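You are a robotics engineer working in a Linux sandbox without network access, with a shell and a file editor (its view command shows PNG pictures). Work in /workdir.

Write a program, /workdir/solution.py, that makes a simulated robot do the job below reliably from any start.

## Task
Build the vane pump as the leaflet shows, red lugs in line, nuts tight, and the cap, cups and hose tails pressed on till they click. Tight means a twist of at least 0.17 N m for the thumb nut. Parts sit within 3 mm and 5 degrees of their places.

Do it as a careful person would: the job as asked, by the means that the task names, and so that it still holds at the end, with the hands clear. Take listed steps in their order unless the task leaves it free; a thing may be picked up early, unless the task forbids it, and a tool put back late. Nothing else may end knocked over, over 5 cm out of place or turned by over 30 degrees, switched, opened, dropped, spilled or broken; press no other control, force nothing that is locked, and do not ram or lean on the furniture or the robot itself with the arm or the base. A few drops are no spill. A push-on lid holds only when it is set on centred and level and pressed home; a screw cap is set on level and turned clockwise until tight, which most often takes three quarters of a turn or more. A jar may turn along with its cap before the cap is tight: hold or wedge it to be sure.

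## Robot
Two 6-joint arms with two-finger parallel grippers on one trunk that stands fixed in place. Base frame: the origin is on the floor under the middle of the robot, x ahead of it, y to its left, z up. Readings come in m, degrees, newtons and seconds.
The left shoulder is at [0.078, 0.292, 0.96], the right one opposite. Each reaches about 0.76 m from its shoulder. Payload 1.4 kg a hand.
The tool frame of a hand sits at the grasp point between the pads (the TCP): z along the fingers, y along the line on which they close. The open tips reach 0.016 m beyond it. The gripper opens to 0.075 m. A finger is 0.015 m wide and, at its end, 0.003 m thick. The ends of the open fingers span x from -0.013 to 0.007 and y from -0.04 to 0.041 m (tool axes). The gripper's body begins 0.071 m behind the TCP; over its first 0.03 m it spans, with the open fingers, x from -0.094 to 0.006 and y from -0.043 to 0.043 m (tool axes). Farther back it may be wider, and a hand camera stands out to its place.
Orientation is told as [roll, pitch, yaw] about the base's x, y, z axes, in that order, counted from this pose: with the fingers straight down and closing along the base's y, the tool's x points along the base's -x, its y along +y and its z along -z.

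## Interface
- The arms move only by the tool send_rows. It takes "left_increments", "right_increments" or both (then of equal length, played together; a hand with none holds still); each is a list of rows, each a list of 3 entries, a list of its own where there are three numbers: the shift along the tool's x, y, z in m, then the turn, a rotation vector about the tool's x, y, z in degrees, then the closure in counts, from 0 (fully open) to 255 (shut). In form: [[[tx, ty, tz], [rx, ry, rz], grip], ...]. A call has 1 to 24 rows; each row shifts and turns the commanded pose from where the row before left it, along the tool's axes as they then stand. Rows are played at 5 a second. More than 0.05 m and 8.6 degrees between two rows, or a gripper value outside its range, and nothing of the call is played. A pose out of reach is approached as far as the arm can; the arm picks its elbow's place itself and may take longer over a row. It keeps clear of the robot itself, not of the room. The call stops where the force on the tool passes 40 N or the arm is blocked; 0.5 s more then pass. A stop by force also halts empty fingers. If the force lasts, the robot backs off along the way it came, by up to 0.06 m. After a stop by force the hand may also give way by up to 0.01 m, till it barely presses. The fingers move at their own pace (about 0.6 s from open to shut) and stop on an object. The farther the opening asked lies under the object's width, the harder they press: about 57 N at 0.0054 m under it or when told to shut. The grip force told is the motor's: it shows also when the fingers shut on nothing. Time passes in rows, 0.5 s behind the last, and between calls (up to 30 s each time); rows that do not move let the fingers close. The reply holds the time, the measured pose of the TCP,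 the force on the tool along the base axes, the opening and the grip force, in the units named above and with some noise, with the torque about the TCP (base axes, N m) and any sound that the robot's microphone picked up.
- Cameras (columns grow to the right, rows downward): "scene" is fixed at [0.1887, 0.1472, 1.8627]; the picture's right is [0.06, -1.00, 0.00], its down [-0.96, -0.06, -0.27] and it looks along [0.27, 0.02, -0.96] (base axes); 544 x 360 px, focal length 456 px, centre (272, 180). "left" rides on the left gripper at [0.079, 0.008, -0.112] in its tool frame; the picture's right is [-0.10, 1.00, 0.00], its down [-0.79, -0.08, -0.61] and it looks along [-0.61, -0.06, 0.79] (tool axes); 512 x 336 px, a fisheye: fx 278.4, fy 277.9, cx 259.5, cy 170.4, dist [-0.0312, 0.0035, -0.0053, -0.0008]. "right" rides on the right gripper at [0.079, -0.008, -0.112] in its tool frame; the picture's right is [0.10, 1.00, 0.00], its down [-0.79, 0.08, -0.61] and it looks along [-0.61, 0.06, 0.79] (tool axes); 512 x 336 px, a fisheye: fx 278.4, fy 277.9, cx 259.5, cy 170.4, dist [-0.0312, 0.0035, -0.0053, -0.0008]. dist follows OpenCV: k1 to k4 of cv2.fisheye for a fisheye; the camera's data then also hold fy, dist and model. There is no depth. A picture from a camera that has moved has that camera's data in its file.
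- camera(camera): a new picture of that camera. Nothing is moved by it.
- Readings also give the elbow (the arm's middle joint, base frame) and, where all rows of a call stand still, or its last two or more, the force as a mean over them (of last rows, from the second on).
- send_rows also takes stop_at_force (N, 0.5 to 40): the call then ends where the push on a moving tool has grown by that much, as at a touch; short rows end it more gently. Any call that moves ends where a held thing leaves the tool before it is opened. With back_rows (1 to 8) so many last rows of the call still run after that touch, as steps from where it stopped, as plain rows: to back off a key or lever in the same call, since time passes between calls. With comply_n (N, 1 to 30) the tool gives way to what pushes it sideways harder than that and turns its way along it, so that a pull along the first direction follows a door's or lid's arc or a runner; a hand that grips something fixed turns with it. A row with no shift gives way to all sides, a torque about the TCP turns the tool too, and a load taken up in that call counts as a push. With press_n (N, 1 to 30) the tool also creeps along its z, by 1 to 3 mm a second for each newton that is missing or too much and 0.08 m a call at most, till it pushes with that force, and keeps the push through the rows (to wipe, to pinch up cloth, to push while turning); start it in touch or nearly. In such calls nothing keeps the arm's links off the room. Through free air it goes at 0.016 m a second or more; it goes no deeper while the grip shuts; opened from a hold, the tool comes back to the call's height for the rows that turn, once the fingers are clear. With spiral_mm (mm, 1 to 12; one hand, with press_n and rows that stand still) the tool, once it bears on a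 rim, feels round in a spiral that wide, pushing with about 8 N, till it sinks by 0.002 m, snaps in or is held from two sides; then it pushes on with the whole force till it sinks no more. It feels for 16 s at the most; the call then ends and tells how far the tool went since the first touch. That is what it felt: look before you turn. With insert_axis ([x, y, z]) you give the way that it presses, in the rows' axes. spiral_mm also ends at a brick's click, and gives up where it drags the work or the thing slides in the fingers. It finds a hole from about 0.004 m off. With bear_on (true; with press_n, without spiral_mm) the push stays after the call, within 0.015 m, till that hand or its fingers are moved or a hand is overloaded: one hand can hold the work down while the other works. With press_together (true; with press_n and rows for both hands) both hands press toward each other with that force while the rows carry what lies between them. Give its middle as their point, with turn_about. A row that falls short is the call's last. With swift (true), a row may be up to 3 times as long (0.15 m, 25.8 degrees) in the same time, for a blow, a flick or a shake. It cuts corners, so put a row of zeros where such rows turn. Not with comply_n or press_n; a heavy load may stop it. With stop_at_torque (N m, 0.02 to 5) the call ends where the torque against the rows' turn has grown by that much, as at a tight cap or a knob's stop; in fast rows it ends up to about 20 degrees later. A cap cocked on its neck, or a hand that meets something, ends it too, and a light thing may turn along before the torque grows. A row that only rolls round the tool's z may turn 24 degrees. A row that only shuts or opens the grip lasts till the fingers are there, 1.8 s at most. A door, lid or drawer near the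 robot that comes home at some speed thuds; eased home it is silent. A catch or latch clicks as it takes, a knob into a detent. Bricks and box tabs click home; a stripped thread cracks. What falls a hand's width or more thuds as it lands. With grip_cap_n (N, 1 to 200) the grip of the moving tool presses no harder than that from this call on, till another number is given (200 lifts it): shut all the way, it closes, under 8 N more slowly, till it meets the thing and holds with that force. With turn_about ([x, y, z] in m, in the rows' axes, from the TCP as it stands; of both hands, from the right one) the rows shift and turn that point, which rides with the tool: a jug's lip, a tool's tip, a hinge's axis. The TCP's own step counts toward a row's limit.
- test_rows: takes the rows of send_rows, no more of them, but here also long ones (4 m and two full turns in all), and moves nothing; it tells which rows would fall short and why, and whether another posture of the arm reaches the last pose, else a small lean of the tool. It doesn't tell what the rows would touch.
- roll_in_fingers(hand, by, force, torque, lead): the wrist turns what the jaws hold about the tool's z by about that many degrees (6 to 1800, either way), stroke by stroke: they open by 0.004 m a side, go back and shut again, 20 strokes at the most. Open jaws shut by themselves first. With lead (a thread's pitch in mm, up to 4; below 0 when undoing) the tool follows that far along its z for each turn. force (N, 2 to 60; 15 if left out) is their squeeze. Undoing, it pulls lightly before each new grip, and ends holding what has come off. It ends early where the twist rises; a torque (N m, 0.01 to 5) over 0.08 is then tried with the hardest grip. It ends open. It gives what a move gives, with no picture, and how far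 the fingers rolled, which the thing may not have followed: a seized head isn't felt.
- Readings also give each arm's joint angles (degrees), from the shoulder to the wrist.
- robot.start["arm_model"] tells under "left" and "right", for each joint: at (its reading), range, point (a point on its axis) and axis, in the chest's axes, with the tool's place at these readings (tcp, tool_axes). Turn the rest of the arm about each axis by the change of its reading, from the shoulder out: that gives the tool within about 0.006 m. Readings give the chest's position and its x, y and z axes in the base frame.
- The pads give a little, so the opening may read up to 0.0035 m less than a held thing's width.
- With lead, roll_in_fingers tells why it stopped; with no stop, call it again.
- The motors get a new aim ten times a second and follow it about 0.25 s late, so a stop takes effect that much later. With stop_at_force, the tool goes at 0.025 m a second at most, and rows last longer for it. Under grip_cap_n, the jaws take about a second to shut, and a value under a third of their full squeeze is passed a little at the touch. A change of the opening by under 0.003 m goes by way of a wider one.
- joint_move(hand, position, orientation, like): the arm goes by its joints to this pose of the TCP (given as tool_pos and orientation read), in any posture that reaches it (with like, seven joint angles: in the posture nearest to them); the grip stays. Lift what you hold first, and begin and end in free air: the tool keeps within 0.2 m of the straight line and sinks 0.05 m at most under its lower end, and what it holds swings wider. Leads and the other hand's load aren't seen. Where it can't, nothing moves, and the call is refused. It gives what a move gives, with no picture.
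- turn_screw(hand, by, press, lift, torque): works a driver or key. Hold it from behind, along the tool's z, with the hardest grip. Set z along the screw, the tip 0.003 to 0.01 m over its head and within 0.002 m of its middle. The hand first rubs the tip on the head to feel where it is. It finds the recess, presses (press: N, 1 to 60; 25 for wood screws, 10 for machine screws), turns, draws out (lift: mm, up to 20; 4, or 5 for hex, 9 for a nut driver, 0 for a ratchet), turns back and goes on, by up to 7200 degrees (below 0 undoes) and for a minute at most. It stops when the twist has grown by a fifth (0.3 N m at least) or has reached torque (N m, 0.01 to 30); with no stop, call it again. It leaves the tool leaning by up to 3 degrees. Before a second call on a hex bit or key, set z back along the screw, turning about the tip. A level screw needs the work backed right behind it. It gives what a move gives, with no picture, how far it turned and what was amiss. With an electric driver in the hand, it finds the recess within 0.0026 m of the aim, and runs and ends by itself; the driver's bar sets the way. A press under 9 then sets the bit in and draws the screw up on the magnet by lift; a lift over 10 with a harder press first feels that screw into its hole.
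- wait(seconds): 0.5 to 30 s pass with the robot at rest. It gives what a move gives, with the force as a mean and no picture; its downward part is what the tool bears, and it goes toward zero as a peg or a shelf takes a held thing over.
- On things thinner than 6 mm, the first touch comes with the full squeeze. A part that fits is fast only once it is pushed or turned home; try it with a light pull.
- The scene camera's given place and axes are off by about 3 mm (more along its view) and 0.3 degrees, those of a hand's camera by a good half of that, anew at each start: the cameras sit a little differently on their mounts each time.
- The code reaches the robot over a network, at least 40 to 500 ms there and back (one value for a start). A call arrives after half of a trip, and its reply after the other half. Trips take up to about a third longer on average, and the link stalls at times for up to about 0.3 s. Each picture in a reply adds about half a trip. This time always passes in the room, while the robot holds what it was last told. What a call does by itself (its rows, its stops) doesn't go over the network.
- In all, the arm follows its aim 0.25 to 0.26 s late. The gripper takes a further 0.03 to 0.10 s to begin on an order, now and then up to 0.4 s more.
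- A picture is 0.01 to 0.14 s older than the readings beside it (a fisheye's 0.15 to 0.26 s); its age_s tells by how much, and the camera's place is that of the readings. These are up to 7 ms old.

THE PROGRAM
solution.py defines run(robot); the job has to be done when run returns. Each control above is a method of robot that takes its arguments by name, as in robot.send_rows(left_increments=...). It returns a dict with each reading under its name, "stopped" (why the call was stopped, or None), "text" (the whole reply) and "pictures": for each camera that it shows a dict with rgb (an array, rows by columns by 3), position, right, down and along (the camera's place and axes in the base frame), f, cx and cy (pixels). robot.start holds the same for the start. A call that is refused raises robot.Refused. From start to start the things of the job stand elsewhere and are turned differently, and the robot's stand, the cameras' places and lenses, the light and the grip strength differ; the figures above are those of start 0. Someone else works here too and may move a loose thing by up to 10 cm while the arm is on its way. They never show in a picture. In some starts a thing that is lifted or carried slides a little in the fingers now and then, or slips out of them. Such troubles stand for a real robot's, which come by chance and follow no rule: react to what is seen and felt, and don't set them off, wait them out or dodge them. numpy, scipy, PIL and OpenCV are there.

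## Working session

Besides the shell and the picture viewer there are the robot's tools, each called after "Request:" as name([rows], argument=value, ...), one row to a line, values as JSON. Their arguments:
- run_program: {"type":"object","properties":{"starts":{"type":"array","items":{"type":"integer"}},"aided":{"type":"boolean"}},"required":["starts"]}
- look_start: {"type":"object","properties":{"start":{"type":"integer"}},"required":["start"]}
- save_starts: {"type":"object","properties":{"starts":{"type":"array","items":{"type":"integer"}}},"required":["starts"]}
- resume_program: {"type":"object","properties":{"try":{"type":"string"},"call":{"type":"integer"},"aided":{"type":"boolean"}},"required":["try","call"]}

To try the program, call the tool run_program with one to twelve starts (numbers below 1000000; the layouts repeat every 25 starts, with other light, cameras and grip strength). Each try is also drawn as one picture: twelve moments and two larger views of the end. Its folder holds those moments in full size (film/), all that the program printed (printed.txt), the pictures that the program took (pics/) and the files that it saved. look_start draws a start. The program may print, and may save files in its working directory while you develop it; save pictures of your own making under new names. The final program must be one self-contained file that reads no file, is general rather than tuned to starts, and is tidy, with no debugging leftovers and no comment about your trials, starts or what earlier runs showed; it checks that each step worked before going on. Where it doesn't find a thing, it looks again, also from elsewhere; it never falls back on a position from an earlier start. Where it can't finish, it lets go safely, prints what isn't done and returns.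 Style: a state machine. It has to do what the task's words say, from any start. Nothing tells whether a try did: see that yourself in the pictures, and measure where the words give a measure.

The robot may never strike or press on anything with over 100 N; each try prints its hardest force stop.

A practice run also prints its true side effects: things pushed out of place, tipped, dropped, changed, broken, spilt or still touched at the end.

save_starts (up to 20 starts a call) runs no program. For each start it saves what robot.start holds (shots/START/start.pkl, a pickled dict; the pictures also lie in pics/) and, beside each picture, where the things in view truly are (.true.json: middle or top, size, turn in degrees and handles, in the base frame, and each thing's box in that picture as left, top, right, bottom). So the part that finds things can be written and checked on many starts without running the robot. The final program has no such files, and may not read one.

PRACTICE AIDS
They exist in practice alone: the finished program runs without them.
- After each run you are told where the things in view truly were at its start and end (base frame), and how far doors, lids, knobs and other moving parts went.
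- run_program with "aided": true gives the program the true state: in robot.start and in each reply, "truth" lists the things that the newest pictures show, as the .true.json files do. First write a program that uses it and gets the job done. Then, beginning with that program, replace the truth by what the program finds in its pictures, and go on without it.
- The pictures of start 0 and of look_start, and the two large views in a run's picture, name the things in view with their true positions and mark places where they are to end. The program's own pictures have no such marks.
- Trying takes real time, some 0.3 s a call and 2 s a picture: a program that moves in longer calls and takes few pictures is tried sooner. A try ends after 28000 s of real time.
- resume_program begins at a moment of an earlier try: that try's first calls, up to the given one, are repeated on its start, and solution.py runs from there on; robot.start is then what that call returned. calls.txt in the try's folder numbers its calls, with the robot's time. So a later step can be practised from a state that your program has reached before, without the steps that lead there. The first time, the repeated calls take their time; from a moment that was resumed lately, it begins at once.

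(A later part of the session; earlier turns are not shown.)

```bash
cd /workdir; cat src/70_job.py
```

```text
# ---------------------------------------------------------------- the job

SURVEY = {"left": [(0.27, 0.12, 0, -6), (0.40, 0.12, -10, 0), (0.52, 0.16, -15, 12), (0.52, 0.40, 5, 12),
                   (0.40, 0.42, 0, 0), (0.27, 0.40, 0, -6)],
          "right": [(0.27, -0.10, 0, -6), (0.40, -0.10, 0, 0), (0.51, -0.13, 15, 12), (0.52, -0.33, 0, 12),
                    (0.40, -0.33, 0, 0), (0.27, -0.33, 0, -6)]}


def viewpoint(arm, point, aside, lean):
    """A pose from which the arm's camera shows a point, about so many degrees aside and leaning; or None."""
    facing, options = heading(point - arm_axis(arm.side)), []
    for share, slant, distance in itertools.product((1, 0.75, 0.5), (0, 10, 20, 30), (0.24, 0.27, 0.3, 0.34)):
        R = hand_axes(facing + aside * share, slant)
        T = pose(point - R @ carry(arm.mount, unit(np.array([0, -0.22, 1])) * distance), R)
        if joint_room(arm.joints_for(T)) > 2 and T[2, 3] > TABLE + 0.145 and T[0, 3] > 0.24 and (T @ arm.mount)[0, 3] > 0.2:
            options.append((abs(aside) * (1 - share) / 30 + abs(slant - lean) / 10 + distance * 20, T))
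    return min(options, key=lambda option: option[0], default=(0, None))[1]


State = enum.Enum("State", "SURVEY SEARCH CHOOSE APPROACH GRASP CARRY SET_DOWN INSERT PRESS RELEASE SCREW INSPECT CHECK PUSH "
                           "RECOVER FINISH")


class Job:
    """The state machine: each state is a method that does its step, checks it and names the next state."""

    def __init__(self, robot):
        self.robot, self.arms = robot, [Arm(robot, side) for side in SIGN]
        self.arm, self.bench, self.load, self.given_up = self.arms[0], None, None, False
        self.begin_step()

    def begin_step(self):
        self.tries, self.stray, self.felt, self.tight = collections.Counter(), None, None, False
        for arm in self.arms:
            arm.clicked = False

    def run(self):
        state = State.SURVEY
        while state:
            dbg("#", state.name, "t", max(arm.reply["time"] for arm in self.arms), "call", self.robot.n, dbg_cpu())
            try:
                state = getattr(self, state.name.lower())()
            except Exception as trouble:
                dbg(traceback.format_exc() * (not isinstance(trouble, Interrupted)), end="")
                print(f"{state.name} was interrupted: {trouble}")
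                state = State.RECOVER if self.may("recover", 6) else State.FINISH if self.may("finish", 2) else None
        left = SEATS[len(self.bench.fitted) if self.bench else 0:]
        print("Not done: " + ", ".join(seat.kind.name for seat in left) if left else "The pump is built.")

    @property
    def seat(self):
        return SEATS[len(self.bench.fitted)]

    def may(self, what, times):
        """Counts another try at something for the present part; whether that many are allowed."""
        self.tries[what] += 1
        return self.tries[what] <= times

    def use(self, arm):
        if arm is not self.arm:
            self.arm.park(self.bench and self.bench.relief())
            self.arm = arm
        return arm

    def sweep(self, count):
        """Pictures of the whole bench, from other angles at each count."""
        pictures, aside = [], (0, 20, -20)[(count - 1) % 3]
        for arm in sorted(self.arms, key=lambda arm: arm is not self.arm):
            for x, y, yaw, lean in SURVEY[arm.side]:
                self.use(arm).travel(pose([x, y, 0.925], hand_axes(yaw + aside, lean)), rest=2, opening=0)
                pictures.append(arm.picture())
        return pictures

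    def sight_pump(self, picture, blockers=()):
        """The pump's pose as this picture shows it, or as known where it shows too little."""
        calibration = self.bench.calibration
        fit = locate(picture, self.bench.pump_shape, calibration.pump, calibration.doubt(picture) * 4, blockers)
        dbg("   pump %.2f/%d" % (fit.support, fit.seen), twist_between(calibration.pump, fit.pose, picture.tool[:3, 3]))
        return fit.pose if fit.support > 0.45 and fit.seen > 40 else calibration.pump

    def sight_seat(self):
        """The pump's pose, and how many mm over its seat the present part shows, or None where it is not clear."""
        seat, picture = self.seat, self.arm.picture()
        pump = self.sight_pump(picture, [(seat.kind.shape, self.bench.pump @ seat.place)])
        height, score = height_seen(picture, seat, pump, [(self.bench.pump_shape, shifted(pump, -3 * MM * UP))])
        dbg_shot(picture, [(seat.kind.shape, shifted(pump @ seat.place, UP * height * MM))], "check")
        dbg("   seen h %.1f score %.2f" % (height, score), dbg_truth(self))
        return pump, height if score > (0.55 if seat.kind is VANE else 0.4) else None

    def go_over_seat(self):
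        """Brings the fingertips of the better arm over the seat; tells the pose in which they would bear on its part."""
        seat, relief = self.seat, self.bench.relief()
        arm, tool = fingertip_hold(self.arms, relief, seat.kind, self.bench.pump @ seat.place)
        self.use(arm).travel(shifted(tool, UP * (seat.mouths[0] + 20) * MM), relief, opening=seat.kind.spread_to_push)
        return tool

    # ------------------------------------------------------------ finding

    def survey(self):
        if not self.may("survey", 3):
            return State.FINISH
        for arm in self.arms if self.tries["survey"] == 1 else ():
            arm.find_mount(self.robot.start["pictures"][arm.side])
            arm.park()
        pictures = self.sweep(self.tries["survey"])
        for arm in self.arms:
            learn_wood(arm, pictures)
        calibration = find_pump(self.arms, pictures)
        if calibration is None:
            return State.SURVEY
        for arm, (aside, lean) in itertools.product(self.arms[::-1], ((-65, 0), (0, 25), (65, 0))):
            if (view := viewpoint(arm, calibration.pump[:3, 3] + UP * 0.03, aside, lean)) is not None:
                self.use(arm).travel(view, rest=2)
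                pictures.append(arm.picture())
                calibration.learn(pictures[-1], BASE)
        for picture in pictures:
            picture.arm.place(picture)
        self.bench = Bench(calibration, pictures)
        dbg("pump", calibration.values[-3:], len(self.bench.things), "things")
        return State.CHOOSE

    def search(self):
        """Finds the loose parts anew; one that is missing after it was tried in its seat may have stayed there."""
        if not self.may("search", 5):
            return State.FINISH
        bench, kind = self.bench, self.seat.kind
        before = list(bench.things)  # dbg
        bench.renew(self.sweep(self.tries["search"]))
        dbg_search(self, before)
        missing = sum(seat.kind is kind for seat in SEATS[len(bench.fitted):]) > len(bench.things_of(kind))
        return State.INSPECT if missing and self.tries["insert"] and self.may("inspect", 1) else State.CHOOSE

    def choose(self):
        if len(self.bench.fitted) == len(SEATS) or not self.may("fetch", 14):
            return State.FINISH
        self.route = Route(self.arms, self.bench, self.seat)
        wanted = [self.stray] if self.stray in self.bench.things else self.bench.things_of(self.seat.kind)
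        self.pick = self.route.start(wanted) or self.clearing_pick(wanted)
        if self.pick is None:
            return State.SEARCH
        dbg("##", len(self.bench.fitted), self.pick.thing.kind.name, self.pick.arm.side, np.array(self.route.note), self.pick.arm.joints_for(self.pick.tool).round(), "at", self.pick.thing.middle * 1e3, "rest", self.pick.thing.rest, "makeshift" * int(self.pick.makeshift))
        return State.APPROACH

    def clearing_pick(self, wanted):
        """A pick that takes another part out of the hand's way to one of these, or None."""
        for other in self.bench.things:
            blocked = [thing for thing in wanted if thing is not other and math.dist(thing.middle, other.middle) < 0.25]
            if self.route.start(blocked, other):
                route = Route(self.arms, self.bench, next(seat for seat in SEATS if seat.kind is other.kind))
                if pick := route.start([other]):
                    self.route, pick.makeshift = route, True
                    return pick
        return None

    # ------------------------------------------------------------ fetching

    def approach(self):
        pick, thing, arm = self.pick, self.pick.thing, self.use(self.pick.arm)
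        arm.travel(shifted(pick.tool, UP * 0.04), self.bench.relief(), opening=pick.opening)
        picture, blockers = arm.picture(), near(self.bench.solids(thing), thing.middle)
        seen, fit = glimpse(picture, thing, 4, 5, blockers)
        dbg("   hover %.2f %.2f/%d" % (seen.score, fit.support, fit.seen), twist_between(thing.pose, seen.pose, thing.middle)[2:], "miss", arm.miss(shifted(pick.tool, UP * 0.04)))
        dbg_shot(picture, [seen.solid], "hover")
        if seen.score < 0.25:
            return State.SEARCH
        change = twist_between(thing.pose, seen.pose, thing.middle)
        pick.follow(seen.pose)
        self.doubt = fit.doubt
        return State.CHOOSE if np.linalg.norm(change[3:]) > 7 or abs(change[2]) > 8 else State.GRASP

    def grasp(self):
        pick, thing, arm = self.pick, self.pick.thing, self.arm
        arm.settle(shifted(pick.tool, UP * 0.03), 3.0)
        arm.settle(pick.tool, 2.2, 2)
        picture = arm.picture()
        fit = Fit(picture, thing.kind.shape, thing.pose, self.doubt + spread([0.1] * 3, [0.5] * 3), thing.middle,
                  blockers=near(self.bench.solids(thing), thing.middle))
        dbg("   at %.2f/%d" % (fit.support, fit.seen), twist_between(thing.pose, fit.pose, thing.middle)[2:])
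        dbg_shot(picture, [(thing.kind.shape, fit.pose)], "at")
        pick.follow(thing.settled(fit.pose).pose)
        if fit.support > 0.25:
            if np.linalg.norm(arm.miss(pick.tool)) > 2.8:
                arm.settle(pick.tool, 2.2, 2)
            arm.ease()
            arm.open_to(0, grip_cap_n=thing.kind.squeeze)
        load = Load(pick)
        dbg("   closed %.1f %.1f" % (arm.width, arm.squeeze), arm.miss(pick.tool))
        if not load.firm:
            arm.open_to(pick.opening)
            arm.rise(40)
            return State.CHOOSE if self.may("miss", 1) else State.SEARCH
        self.load, self.felt = load, None
        self.bench.things.remove(thing)
        self.route.relief = self.bench.relief()
        load.bear()
        arm.rise(35)
        picture = arm.picture()
        load.measure(picture)
        dbg_shot(picture, [(load.kind.shape, load.pose)], "held")
        return State.CARRY if load.firm else State.RECOVER

    def carry(self):
        """Takes the part over its seat, or to a free place if it had better be gripped anew."""
        load, arm = self.load, self.arm
        doubtful = (load.slide > 4.5 or self.tries["insert"] == 3) and self.tries["set down"] < 2
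        reluctance = np.inf if load.makeshift or self.given_up else 99 * doubtful
        self.goal = self.route.destination(load, reluctance) or Goal(self.pick.thing.pose, 0, False)
        dbg("   goal lift %.1f" % self.goal.lift, self.goal.is_seat, np.array(self.route.note), "slide %.1f" % load.slide)
        height = self.seat.mouths[0] + 18 if self.goal.is_seat else 25
        arm.travel(load.tool_for(shifted(self.goal.pose, UP * height * MM)), self.route.relief, carry(load.place, load.kind.points))
        if not load.firm:
            return State.RECOVER
        return State.INSERT if self.goal.is_seat else State.SET_DOWN

    def has_slid(self, picture):
        """Measures the held part; whether its way has to be planned anew."""
        before = self.load.place
        self.load.measure(picture)
        return math.dist(before[:3, 3], self.load.place[:3, 3]) > 3 * MM and self.may("replan", 4)

    def set_down(self):
        load, arm, picture = self.load, self.arm, self.arm.picture()
        if self.has_slid(picture):
            return State.CARRY
        dbg_shot(picture, [(load.kind.shape, load.pose)], "down")
        tool = load.tool_for(self.goal.pose)
        arm.settle(shifted(tool, UP * 6 * MM), 2.0, 2)
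        arm.reach([arm.joints_for(shifted(tool, UP * z * MM)) for z in (4, 2, 0, -1.5, -1)], 1, pushes=downward([0, 0, 0, 0, 1.5]))
        if not load.firm:
            return State.RECOVER
        thing = Thing(load.kind, self.goal.pose).settled(shifted(load.pose, UP * (self.goal.pose - load.pose)[2, 3]))
        dbg("   down", arm.miss(tool))
        load.let_go(self.route.relief)
        self.load = None
        self.bench.things.append(thing)
        self.tries.update(["set down"] + ["insert"] * (self.tries["insert"] == 3))
        arm.rise(40, rest=0)
        return State.FINISH if self.given_up else State.CHOOSE

    # ------------------------------------------------------------ fitting

    def insert(self):
        load, seat, picture = self.load, self.seat, self.arm.picture()
        slid = self.has_slid(picture)
        pump = self.sight_pump(picture, [(load.kind.shape, load.pose)])
        dbg_shot(picture, [(load.kind.shape, load.pose), (self.bench.pump_shape, pump)], "over")
        if slid:
            return State.CARRY
        goal = pump @ inverse(self.bench.pump) @ self.goal.pose
        way = self.way = Insertion.easiest(load, seat, pump, goal, self.route.relief, self.tries["insert"])
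        self.nut_foot, self.nut_height, self.arm.clicked = goal[:3, 3], 6.0, False
        if not self.may("insert", 8):
            return State.FINISH
        if not way.work_in(self.goal.lift):
            way.withdraw()
            if way.height > seat.mouths[0] + 3:
                return State.CARRY
        return State.PRESS if seat.hold == "click" else State.RELEASE

    def press(self):
        self.way.press((8, 12, 16), 2)
        return State.RELEASE

    def release(self):
        dbg("   release", self.way.now, "h %.1f" % self.way.height)
        self.load.let_go(self.route.relief)
        self.load = None
        if self.seat.hold == "thread":
            return State.SCREW
        self.arm.rise(45)
        return State.CHECK

    def screw(self):
        arm = self.arm
        spanner = Spanner(arm, self.bench.relief(), self.nut_foot, self.nut_height)
        dbg("   spanner %.1f lean %d %d..%d" % (spanner.cost, spanner.lean, spanner.first, spanner.last))
        self.tight = spanner.tighten()
        arm.rise(45)
        return State.CHECK

    def push(self):
        """Bears down on the part with the fingertips, which also tells how high it sits."""
        seat, tool = self.seat, self.go_over_seat()
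        pump, height = self.sight_seat()
        touch = Touch(self.arm, pump @ inverse(self.bench.pump) @ tool, carry(pump @ seat.place, UP * seat.kind.shoulder * MM), flat(0))
        if touch.feel_from(seat.mouths[0] + 6 if height is None else height + 7):
            touch.press((6, 12, 18, 24) if seat.hold else (4, 8, 12), 0.5, seat.twist)
        self.felt = touch.now[2]
        dbg("   felt", touch.now)
        self.arm.rise(50)
        return State.CHECK

    def inspect(self):
        self.go_over_seat()
        return State.CHECK

    def check(self):
        """Judges the present part by what was seen, felt and heard, and goes on only if it is in its place."""
        seat, (pump, seen) = self.seat, self.sight_seat()
        height = seen if self.felt is None else self.felt
        if seat.hold:
            in_place = (self.tight or self.arm.clicked) and (seen is None or seen < 3 or self.felt is not None and height < 3)
        elif self.felt is None:
            in_place = seat.kind is VANE if seen is None else seen < 2 and seat.kind is not BEARING
        else:
            in_place = -4 < height < 2.5
        dbg("   check", seen, self.felt, self.tight, self.arm.clicked, "OK" if in_place else "BAD")
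        if in_place:
            self.bench.fit(seat)
            self.begin_step()
            return State.CHOOSE
        if seat.hold == "thread" and seen is not None and self.may("screw", 2):
            self.nut_foot, self.nut_height = carry(pump, seat.place[:3, 3]), seen
            return State.SCREW
        if seat.hold != "thread" and (self.felt is None or height > -4) and self.may("push", 3 + 2 * self.tries["take back"]):
            return State.PUSH
        if height is None or height < -4:
            self.felt = None
            return State.SEARCH
        if seat.hold == "thread" or not self.may("take back", 2):
            return State.FINISH
        self.stray = Thing(seat.kind, shifted(pump @ seat.place, UP * max(height, 0) * MM))
        self.bench.things.append(self.stray)
        return State.CHOOSE

    # ------------------------------------------------------------ troubles and the end

    def recover(self):
        """Gets the hand clear, keeping hold of a part that is still between the fingers and comes along."""
        arm, load = self.arm, self.load
        if load and arm.width > 2 and arm.squeeze > 5:
            if not load.firm:
                load.width, load.makeshift = arm.width, True
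            start = arm.reading[2, 3]
            arm.rise(25)
            if arm.reading[2, 3] > start + 12 * MM:
                return State.CARRY
        self.load, arm.weight = None, 0.0
        if arm.width > 2 and arm.squeeze > 5:
            arm.ease()
            arm.open_to(opening_for(arm.width, 4))
        arm.rise(50)
        return State.SEARCH if self.bench else State.SURVEY

    def finish(self):
        if self.load and not self.given_up:
            self.given_up = True
            return State.CARRY
        if self.load:
            self.load.let_go(self.route.relief)
        for arm in self.arms:
            arm.park(self.bench and self.bench.relief())
        return None


def run(robot):
    Job(robot).run()
```

```bash
cd /workdir; cat src/60_hand.py
```

```text
# ---------------------------------------------------------------- a part in the fingers

class Load:
    """A part between an arm's fingers; place is its pose in the tool's frame."""

    def __init__(self, pick):
        """The pads have just closed, and have corrected all of the hand's miss that they can."""
        self.arm, self.kind, self.width, self.makeshift = pick.arm, pick.thing.kind, pick.width, pick.makeshift
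        miss = inverse(self.arm.pose) @ pick.tool
        left = pose(miss[:3, 3] * [1, 0, 1], from_rotvec(to_rotvec(miss[:3, :3]) * [0, 1, 0]))
        self.place = self.first_place = left @ inverse(pick.tool) @ pick.thing.pose

    @property
    def pose(self):
        return self.arm.pose @ self.place

    @property
    def firm(self):
        return abs(self.arm.width - self.width) < 2.8 and self.arm.squeeze > 5

    @property
    def slide(self):
        """How many mm it has moved between the pads."""
        return math.dist(carry(self.place @ inverse(self.first_place), PAD), PAD) / MM

    def tool_for(self, T):
        return T @ inverse(self.place)

    def bear(self):
        self.arm.weight, self.arm.load_point = self.kind.weight, carry(self.place, self.kind.middle)

    def let_go(self, relief):
        """Opens the fingers as wide as is useful and as there is room for."""
        arm, arm.weight = self.arm, 0.0
        arm.ease()
        openings = opening_for(self.width, np.array([2.5, 4, 5.5, 7]))
        depths = [relief.depths(arm.pose[None], hand_points(arm.side, opening))[1, 0] for opening in openings]
        arm.open_to(max(opening for opening, depth in zip(openings, depths) if depth <= max(depths[0] + 0.5, 0)))

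    def measure(self, picture):
        """Sees how the part lies in the fingers, also if it has slid or swung there."""
        expected, pivot, axes = picture.tool @ self.place, carry(picture.tool, PAD), picture.tool[:3, :3]
        yaw, shape = 2 if self.kind.period else 0.5, self.kind.shape
        fit = Fit(picture, shape, expected, spread([0.5, 0.8, yaw], [1, 0.4, 1], axes), pivot)
        slid = max((Fit(picture, shape, shifted(expected, -UP * slide * MM), spread([0.7, 4, yaw], [1.5, 0.4, 1.5], axes),
                        pivot, reach=6) for slide in range(-3, 16, 3)), key=lambda each: each.support)
        dbg("   held", *(f"{f.support:.2f}/{f.seen:.0f} {np.kron(np.eye(2), axes.T) @ twist_between(expected, f.pose, pivot)}" for f in (fit, slid)))
        if slid.support > max(fit.support + 0.12, 0.45):
            fit = slid
        self.place = inverse(picture.tool) @ fit.pose


# ---------------------------------------------------------------- working a part into its seat

class Touch:
    """Moves the hand in touch with a part on the pump.

    Its poses are told from the one that it has with the part seated: mm along three axes of which the last points up,
    then degrees of tilt, yaw and roll about the pivot."""

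    def __init__(self, arm, seated, pivot, ahead):
        self.arm, self.seated, self.pivot = arm, seated, pivot
        self.axes = np.stack([ahead, np.cross(UP, ahead), UP], 1)

    def tool(self, x, y, z, tilt=0.0, yaw=0.0, roll=0.0):
        R = from_rotvec(self.axes @ np.radians([roll, tilt, 0])) @ turn("z", yaw)
        return shifted(turned_about(self.seated, R, self.pivot), self.axes @ [x, y, z] * MM)

    @property
    def now(self):
        twist = twist_between(self.seated, self.arm.pose, self.pivot)
        return np.r_[twist[3:] @ self.axes, (twist[:3] @ self.axes)[[1, 2, 0]]]

    def check(self):
        if self.arm.stopped:
            raise Interrupted(self.arm.stopped)

    def follow(self, poses, down=0.0, ahead=0.0, across=0.0, point=None):
        """Goes through these poses, pushing the part with so many newtons in all of them or in each."""
        forces = np.stack(np.broadcast_arrays(ahead, across, np.negative(down), np.zeros(len(poses)))[:3], 1) @ self.axes.T
        lever = (self.pivot if point is None else point) - self.seated[:3, 3]
        self.arm.reach([self.arm.joints_for(self.tool(*each)) for each in poses], 0, pushes=np.c_[np.cross(lever, forces), forces])
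        self.check()

    def feel_from(self, height):
        """Comes down from this height till the hand bears on something; whether that was no lower than the seated part."""
        self.arm.settle(self.tool(0, 0, height), 1.8)
        while (z := self.now[2]) > -4:
            self.follow([(0, 0, z - step) for step in (2, 4, 6, 7.5, 9, 7)], [0] * 5 + [2])
            if self.now[2] > z - 7:
                break
        return self.now[2] > -4

    def press(self, forces, rock, twist=0):
        """Presses ever harder, rocking and twisting by so many degrees, till the part clicks."""
        for newtons in forces:
            if self.arm.clicked:
                break
            x, y, z = self.now[:3]
            self.follow([(x, y, z, rock * tilt, twist * roll, rock * roll)
                         for tilt, roll in ((0, 0), (1, 0), (0, 1), (-1, 0), (0, -1), (0, 0))], newtons)
            dbg("   press", newtons, self.now, self.arm.force, self.arm.clicked)
        x, y, z = self.now[:3]
        self.follow([(x, y, z + 1)] * 3, [5, 3, 1.5])


class Insertion(Touch):
    """Guides a held part into its seat by feel; the first of its axes points to the part's low side."""

    TOUCH = 3.0

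    def __init__(self, load, seat, goal, pivot, low):
        super().__init__(load.arm, load.tool_for(goal), pivot, low)
        self.load, self.seat, self.goal = load, seat, goal
        self.sense, self.early = 1 if seat.peg else -1, 0.0

    @classmethod
    def easiest(cls, load, seat, pump, goal, relief, rank=0):
        """The way in that leaves the hand most room; the low side had best face the arm."""
        arm, ways = load.arm, []
        facing = 180 - SIGN[arm.side] * arm.joints_for(load.tool_for(goal))[0]
        lows = [heading(pump[:, 0]) + low for low in seat.lows] if seat.lows else facing + np.arange(0, 360, 45)
        for low, pivot in zip(lows, itertools.cycle(seat.pivots)):
            way = cls(load, seat, goal, carry(pump, [*np.multiply(pivot, MM), seat.place[2, 3]]), flat(low))
            tools = np.array([way.tool(x, 0, seat.mouths[0], seat.tilt) for x in (-4, 4)])
            cost = tool_costs(arm, relief, tools, round(arm.width), rise=12)[0].max()
            ways.append((min(cost, 99) + abs(wrap(low - facing)) / 120, way))
        ways.sort(key=lambda entry: entry[0])
        dbg("   way", [f"{c:.1f}@{wrap(heading(w.axes[:, 0]) - facing):.0f}" for c, w in ways[:3]], arm.joints.round())
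        return ways[rank % 2 * (ways[1][0] < ways[0][0] + 4)][1]

    @property
    def height(self):
        """Of the part over its seat, in mm, going by where it was felt to meet the mouth."""
        return self.now[2] - self.early

    def check(self):
        super().check()
        if not self.load.firm:
            raise Interrupted("the part has left the fingers")

    def land(self, x, y, z, free):
        """Sets the tilted part down at this place; in free air, the hand first corrects its miss."""
        tilt, start = self.seat.tilt, self.now
        rows = [(*start[:2], height) for height in np.arange(start[2] + 7, z + 11, 7)]
        rows += [(x, y, z + 12, tilt / 2), (x, y, z + 10, tilt), (x, y, z + 7, tilt), (x, y, z + 5, tilt)]
        if free:
            self.arm.reach([self.arm.joints_for(self.tool(*row)) for row in rows], 2)
            dbg("     hover", self.now[:3] - rows[-1][:3])
            if np.linalg.norm((self.now[:3] - rows[-1][:3]) * [1, 1, 0.6]) > 1.6:
                self.arm.settle(self.tool(*rows[-1]), 1.8, 2)
            rows = []
        rows += [(x, y, z + height, tilt) for height in (3, 1.5, 0, -1.2, -2.2, -1)]
        self.follow(rows, [0] * (len(rows) - 1) + [0.8 * self.TOUCH])

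    def enter(self, mouth, aside):
        """Lands the tilted part short of the mouth, drags it till its low edge catches, and stands it up."""
        tilt, (dx, y), drag = self.seat.tilt, aside, self.sense * self.seat.drag * self.TOUCH
        near, far = self.sense * (dx - self.seat.short), self.sense * (dx + min(self.seat.short, 3))
        dip = 4 * math.sin(math.radians(tilt))
        self.land(near, y, mouth + self.early + dip, mouth == self.seat.mouths[0])
        landed = self.now
        self.early = max(landed[2] - dip - mouth, -2.0)
        level = mouth + self.early + dip
        self.follow([(x, y, level, tilt) for x in np.linspace(near, far, 6)[1:]], self.TOUCH, drag * np.array([0.5, 0.8, 1, 1, 1]))
        if self.now[2] > level - 1.5 and self.sense * self.now[0] < dx + 1:
            dbg("     lags", self.now[:3] - [0, 0, mouth])
            self.follow([(far, y, level, tilt)] * 4, self.TOUCH, drag * np.array([1.2, 1.4, 1.6, 1.6]))
        caught = self.now
        if math.hypot(caught[0] - far, caught[1] - y) < 8:
            x, y, z = (far + caught[0]) / 2, (y + caught[1]) / 2, min(level - dip, caught[2])
            self.follow([(x * share, y, z, tilt * share) for share in (0.66, 0.33, 0)] + [(0, y, z - 1), (0, y, z - 2)],
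                        self.TOUCH, drag * np.array([0.8, 0.6, 0.4, 0, 0]))
        dbg("   try", aside, landed[:3] - [0, 0, mouth], caught[:3] - [0, 0, mouth], self.now - [0, 0, mouth, 0, 0, 0])
        return math.hypot(*self.now[:2]) < 7 and self.height < mouth - 2.5

    def sink(self, height, slack, tries=4):
        """Lowers the part to this height, rocking and turning it ever more where it sticks."""
        stuck, yaw, phases = 0, 0.0, np.arange(1, 9) * math.pi / 4
        while self.height > height + (slack if stuck else 1.5) and not self.arm.clicked:
            if stuck == tries:
                return False
            x, y, z = self.now[:3]
            rock, twist = 1 + 0.7 * stuck, self.seat.twist * (min(1 + 0.5 * stuck, 2) if stuck else 0.3)
            depths = np.maximum(z - np.arange(1, 9) * (0.5 if stuck else 1.5), height + self.early - 1)
            rows = [(x, y, depth, rock * math.cos(a) * (a < 6), yaw + twist * math.sin(a), rock * math.sin(a))
                    for depth, a in zip(depths, phases)]
            side = 1.5 * max(stuck - 1, 0) * (phases < 6)
            self.follow(rows, 4 + 1.5 * stuck, side * np.cos(2 * phases), side * np.sin(2 * phases), self.goal[:3, 3])
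            dbg("   sink", self.now, "h %.1f" % self.height, self.arm.force)
            stuck, yaw = (stuck + 1, yaw) if self.now[2] > z - 1.5 else (0, self.now[4])
        return True

    def start_thread(self):
        """Turns a nut that sits on the tip of its stud; whether it then stays there under a light pull."""
        x, y, z = self.now[:3]
        if math.hypot(x, y) > 7 or self.height < self.seat.mouths[0] - 7:
            return False
        self.follow([(x, y, z, 0, -yaw) for yaw in range(6, 61, 6)], 3)
        x, y, z, _, yaw, _ = self.now
        self.follow([(x, y, z + 2, 0, yaw)] * 3, [-2, -5, -5])
        dbg("   started", np.array([x, y, z - self.seat.mouths[0]]), "pull", self.now[:3] - [x, y, z], self.arm.force)
        return self.seat.mouths[0] - 7.5 < z - self.early and self.now[2] < z + 5.5

    def work_in(self, lift):
        """Whether the part could be brought as far down as the fingers can follow, which is lift mm over its seat."""
        seat = self.seat
        for mouth, below in zip(seat.mouths, [mouth + 6 for mouth in seat.mouths[1:]] + [lift]):
            for aside in ((0, 0), (-2, 0), (0, 2.5), (0, -2.5)):
                inside = self.arm.clicked or self.enter(mouth, aside)
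                if seat.hold == "thread":
                    inside = self.start_thread()
                elif not inside and len(seat.pivots) > 1:
                    inside = self.sink(mouth - 8, 0, 2)
                if inside:
                    break
            else:
                return False
            if seat.hold != "thread" and not self.sink(below, min(6.0 if lift > 5 or seat.hold else 3.0, (mouth - below) / 2)):
                return False
        return True

    def withdraw(self):
        x, y, z, _, yaw, _ = self.now
        self.follow([(x, y, height, 0, yaw) for height in np.arange(z, self.seat.mouths[0] + self.early + 20, 4)] or [self.now])


def fingertip_hold(arms, relief, kind, T):
    """The arm and the tool's pose that best bear with the fingertips on a part at pose T."""
    top = carry(T, UP * kind.shoulder * MM)
    slants = list(itertools.product(range(-180, 180, 15), ((20, 0.5), (30, 6), (40, 6.5), (10, -5))))
    tools = np.array([pose(top, hand_axes(yaw, lean)) @ at(-x, 0, -finger_end(x)) for yaw, (lean, x) in slants])
    costs = np.array([tool_costs(arm, relief, shifted(tools, 3 * MM * UP), kind.spread_to_push)[0] for arm in arms])
    costs += [abs(lean - 20) / 5 for _, (lean, _) in slants]
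    k, best = np.unravel_index(costs.argmin(), costs.shape)
    dbg("   fingertips", arms[k].side, slants[best], "%.1f" % costs.min())
    if np.isinf(costs.min()):
        raise Interrupted("there is no room for the hand over the seat")
    return arms[k], tools[best]


class Spanner:
    """Runs a nut down its stud and tightens it, in strokes of the whole hand about the stud."""

    SEATED, TIGHT = 0.15, 0.3

    def __init__(self, arm, relief, foot, height):
        """foot is where the nut's foot will lie once it is tight, and height how many mm it has yet to go."""
        self.arm, self.foot, self.turned = arm, foot, (6 - height) * 360
        yaws, options = np.arange(-150, 151, 5), []
        for lean in range(0, 56, 5):
            self.lean = lean
            costs = tool_costs(arm, relief, np.array([self.tool(yaw, 2) for yaw in yaws]), 30, rise=8)[0]
            options += [(costs[first:first + count].max() / 6 + 30 / count, lean, yaws[first], yaws[first + count - 1])
                        for count in range(7, 30, 2) for first in range(len(yaws) - count)]
        self.cost, self.lean, self.last, self.first = min(options)

    @property
    def height(self):
        return max(6.0 - self.turned / 360, 0.0)

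    @property
    def yaw(self):
        return heading(np.cross(self.arm.pose[:3, 1], UP))

    def tool(self, yaw, height):
        return pose(self.foot + UP * (19 + height) * MM, hand_axes(yaw, self.lean)) @ pose(-PAD)

    def arc(self, start, end, pace):
        """Joint angles for a swing from one yaw to another, by so many degrees a row."""
        yaws = np.linspace(start, end, math.ceil(abs(end - start) / pace) + 1)
        return [self.arm.joints_for(self.tool(yaw, self.height)) for yaw in yaws]

    def stroke(self, start, end, squeeze, pace, **options):
        """Grips the nut at one yaw and turns it toward another; tells the torque that it met."""
        arm = self.arm
        arm.reach(self.arc(self.yaw, start, 8), 2, grip_for(30), grip_first=True)
        opened = arm.miss(self.tool(start, self.height))  # dbg
        if np.linalg.norm(arm.miss(self.tool(start, self.height))) > 2.5:
            arm.anchor()
            arm.settle(self.tool(start, self.height), 2.5, 2)
        arm.reach(self.arc(start, end, pace)[1:], 1, 255, np.zeros(6), grip_first=True, grip_cap_n=squeeze, **options)
        torque = (arm.torque + np.cross(arm.pose[:3, 3] - self.foot, arm.force))[2]
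        dbg("   stroke %.0f..%.0f" % (start, end), opened, arm.miss(self.tool(self.yaw, self.height)), "lag %.1f tq %.2f" % (self.yaw - end, torque), arm.force, "w %.1f %.0f" % (arm.width, arm.squeeze), "turned %.0f" % self.turned)
        if abs(arm.width - 21.3) > 2.5 and not arm.stopped:
            raise Interrupted("the nut is not between the fingers")
        self.turned += start - self.yaw
        return self.SEATED if arm.stopped else torque

    def tighten(self):
        """Whether the nut ends tight; the fingers end open."""
        middle, torques = (self.first + self.last) / 2, []
        if abs(self.arm.width - 33) > 8:
            self.arm.open_to(30)
        yaw = np.clip(self.yaw, self.last, self.first)
        if self.arm.miss(self.tool(yaw, self.height))[2] > 20:
            self.arm.settle(self.tool(yaw, self.height + 20), 3.0)
        self.arm.move(self.tool(yaw, self.height), 15, rest=0)
        while self.turned < 3200 and len(torques) < 12 and not self.is_tight(torques):
            if torques and torques[-1] >= self.SEATED:
                torques.append(self.stroke(middle + 8, middle - 8, 48, 4))
            else:
                options = {"stop_at_torque": self.SEATED} if self.turned > 1500 else {}
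                if self.stroke(self.first, self.last, 32, 8, **options) >= self.SEATED and self.turned > 1200:
                    torques.append(self.SEATED)
        self.arm.ease()
        self.arm.open_to(32)
        return self.is_tight(torques)

    def is_tight(self, torques):
        return max(torques, default=0) > self.TIGHT or sum(torque > 0.8 * self.TIGHT for torque in torques) > 2
```

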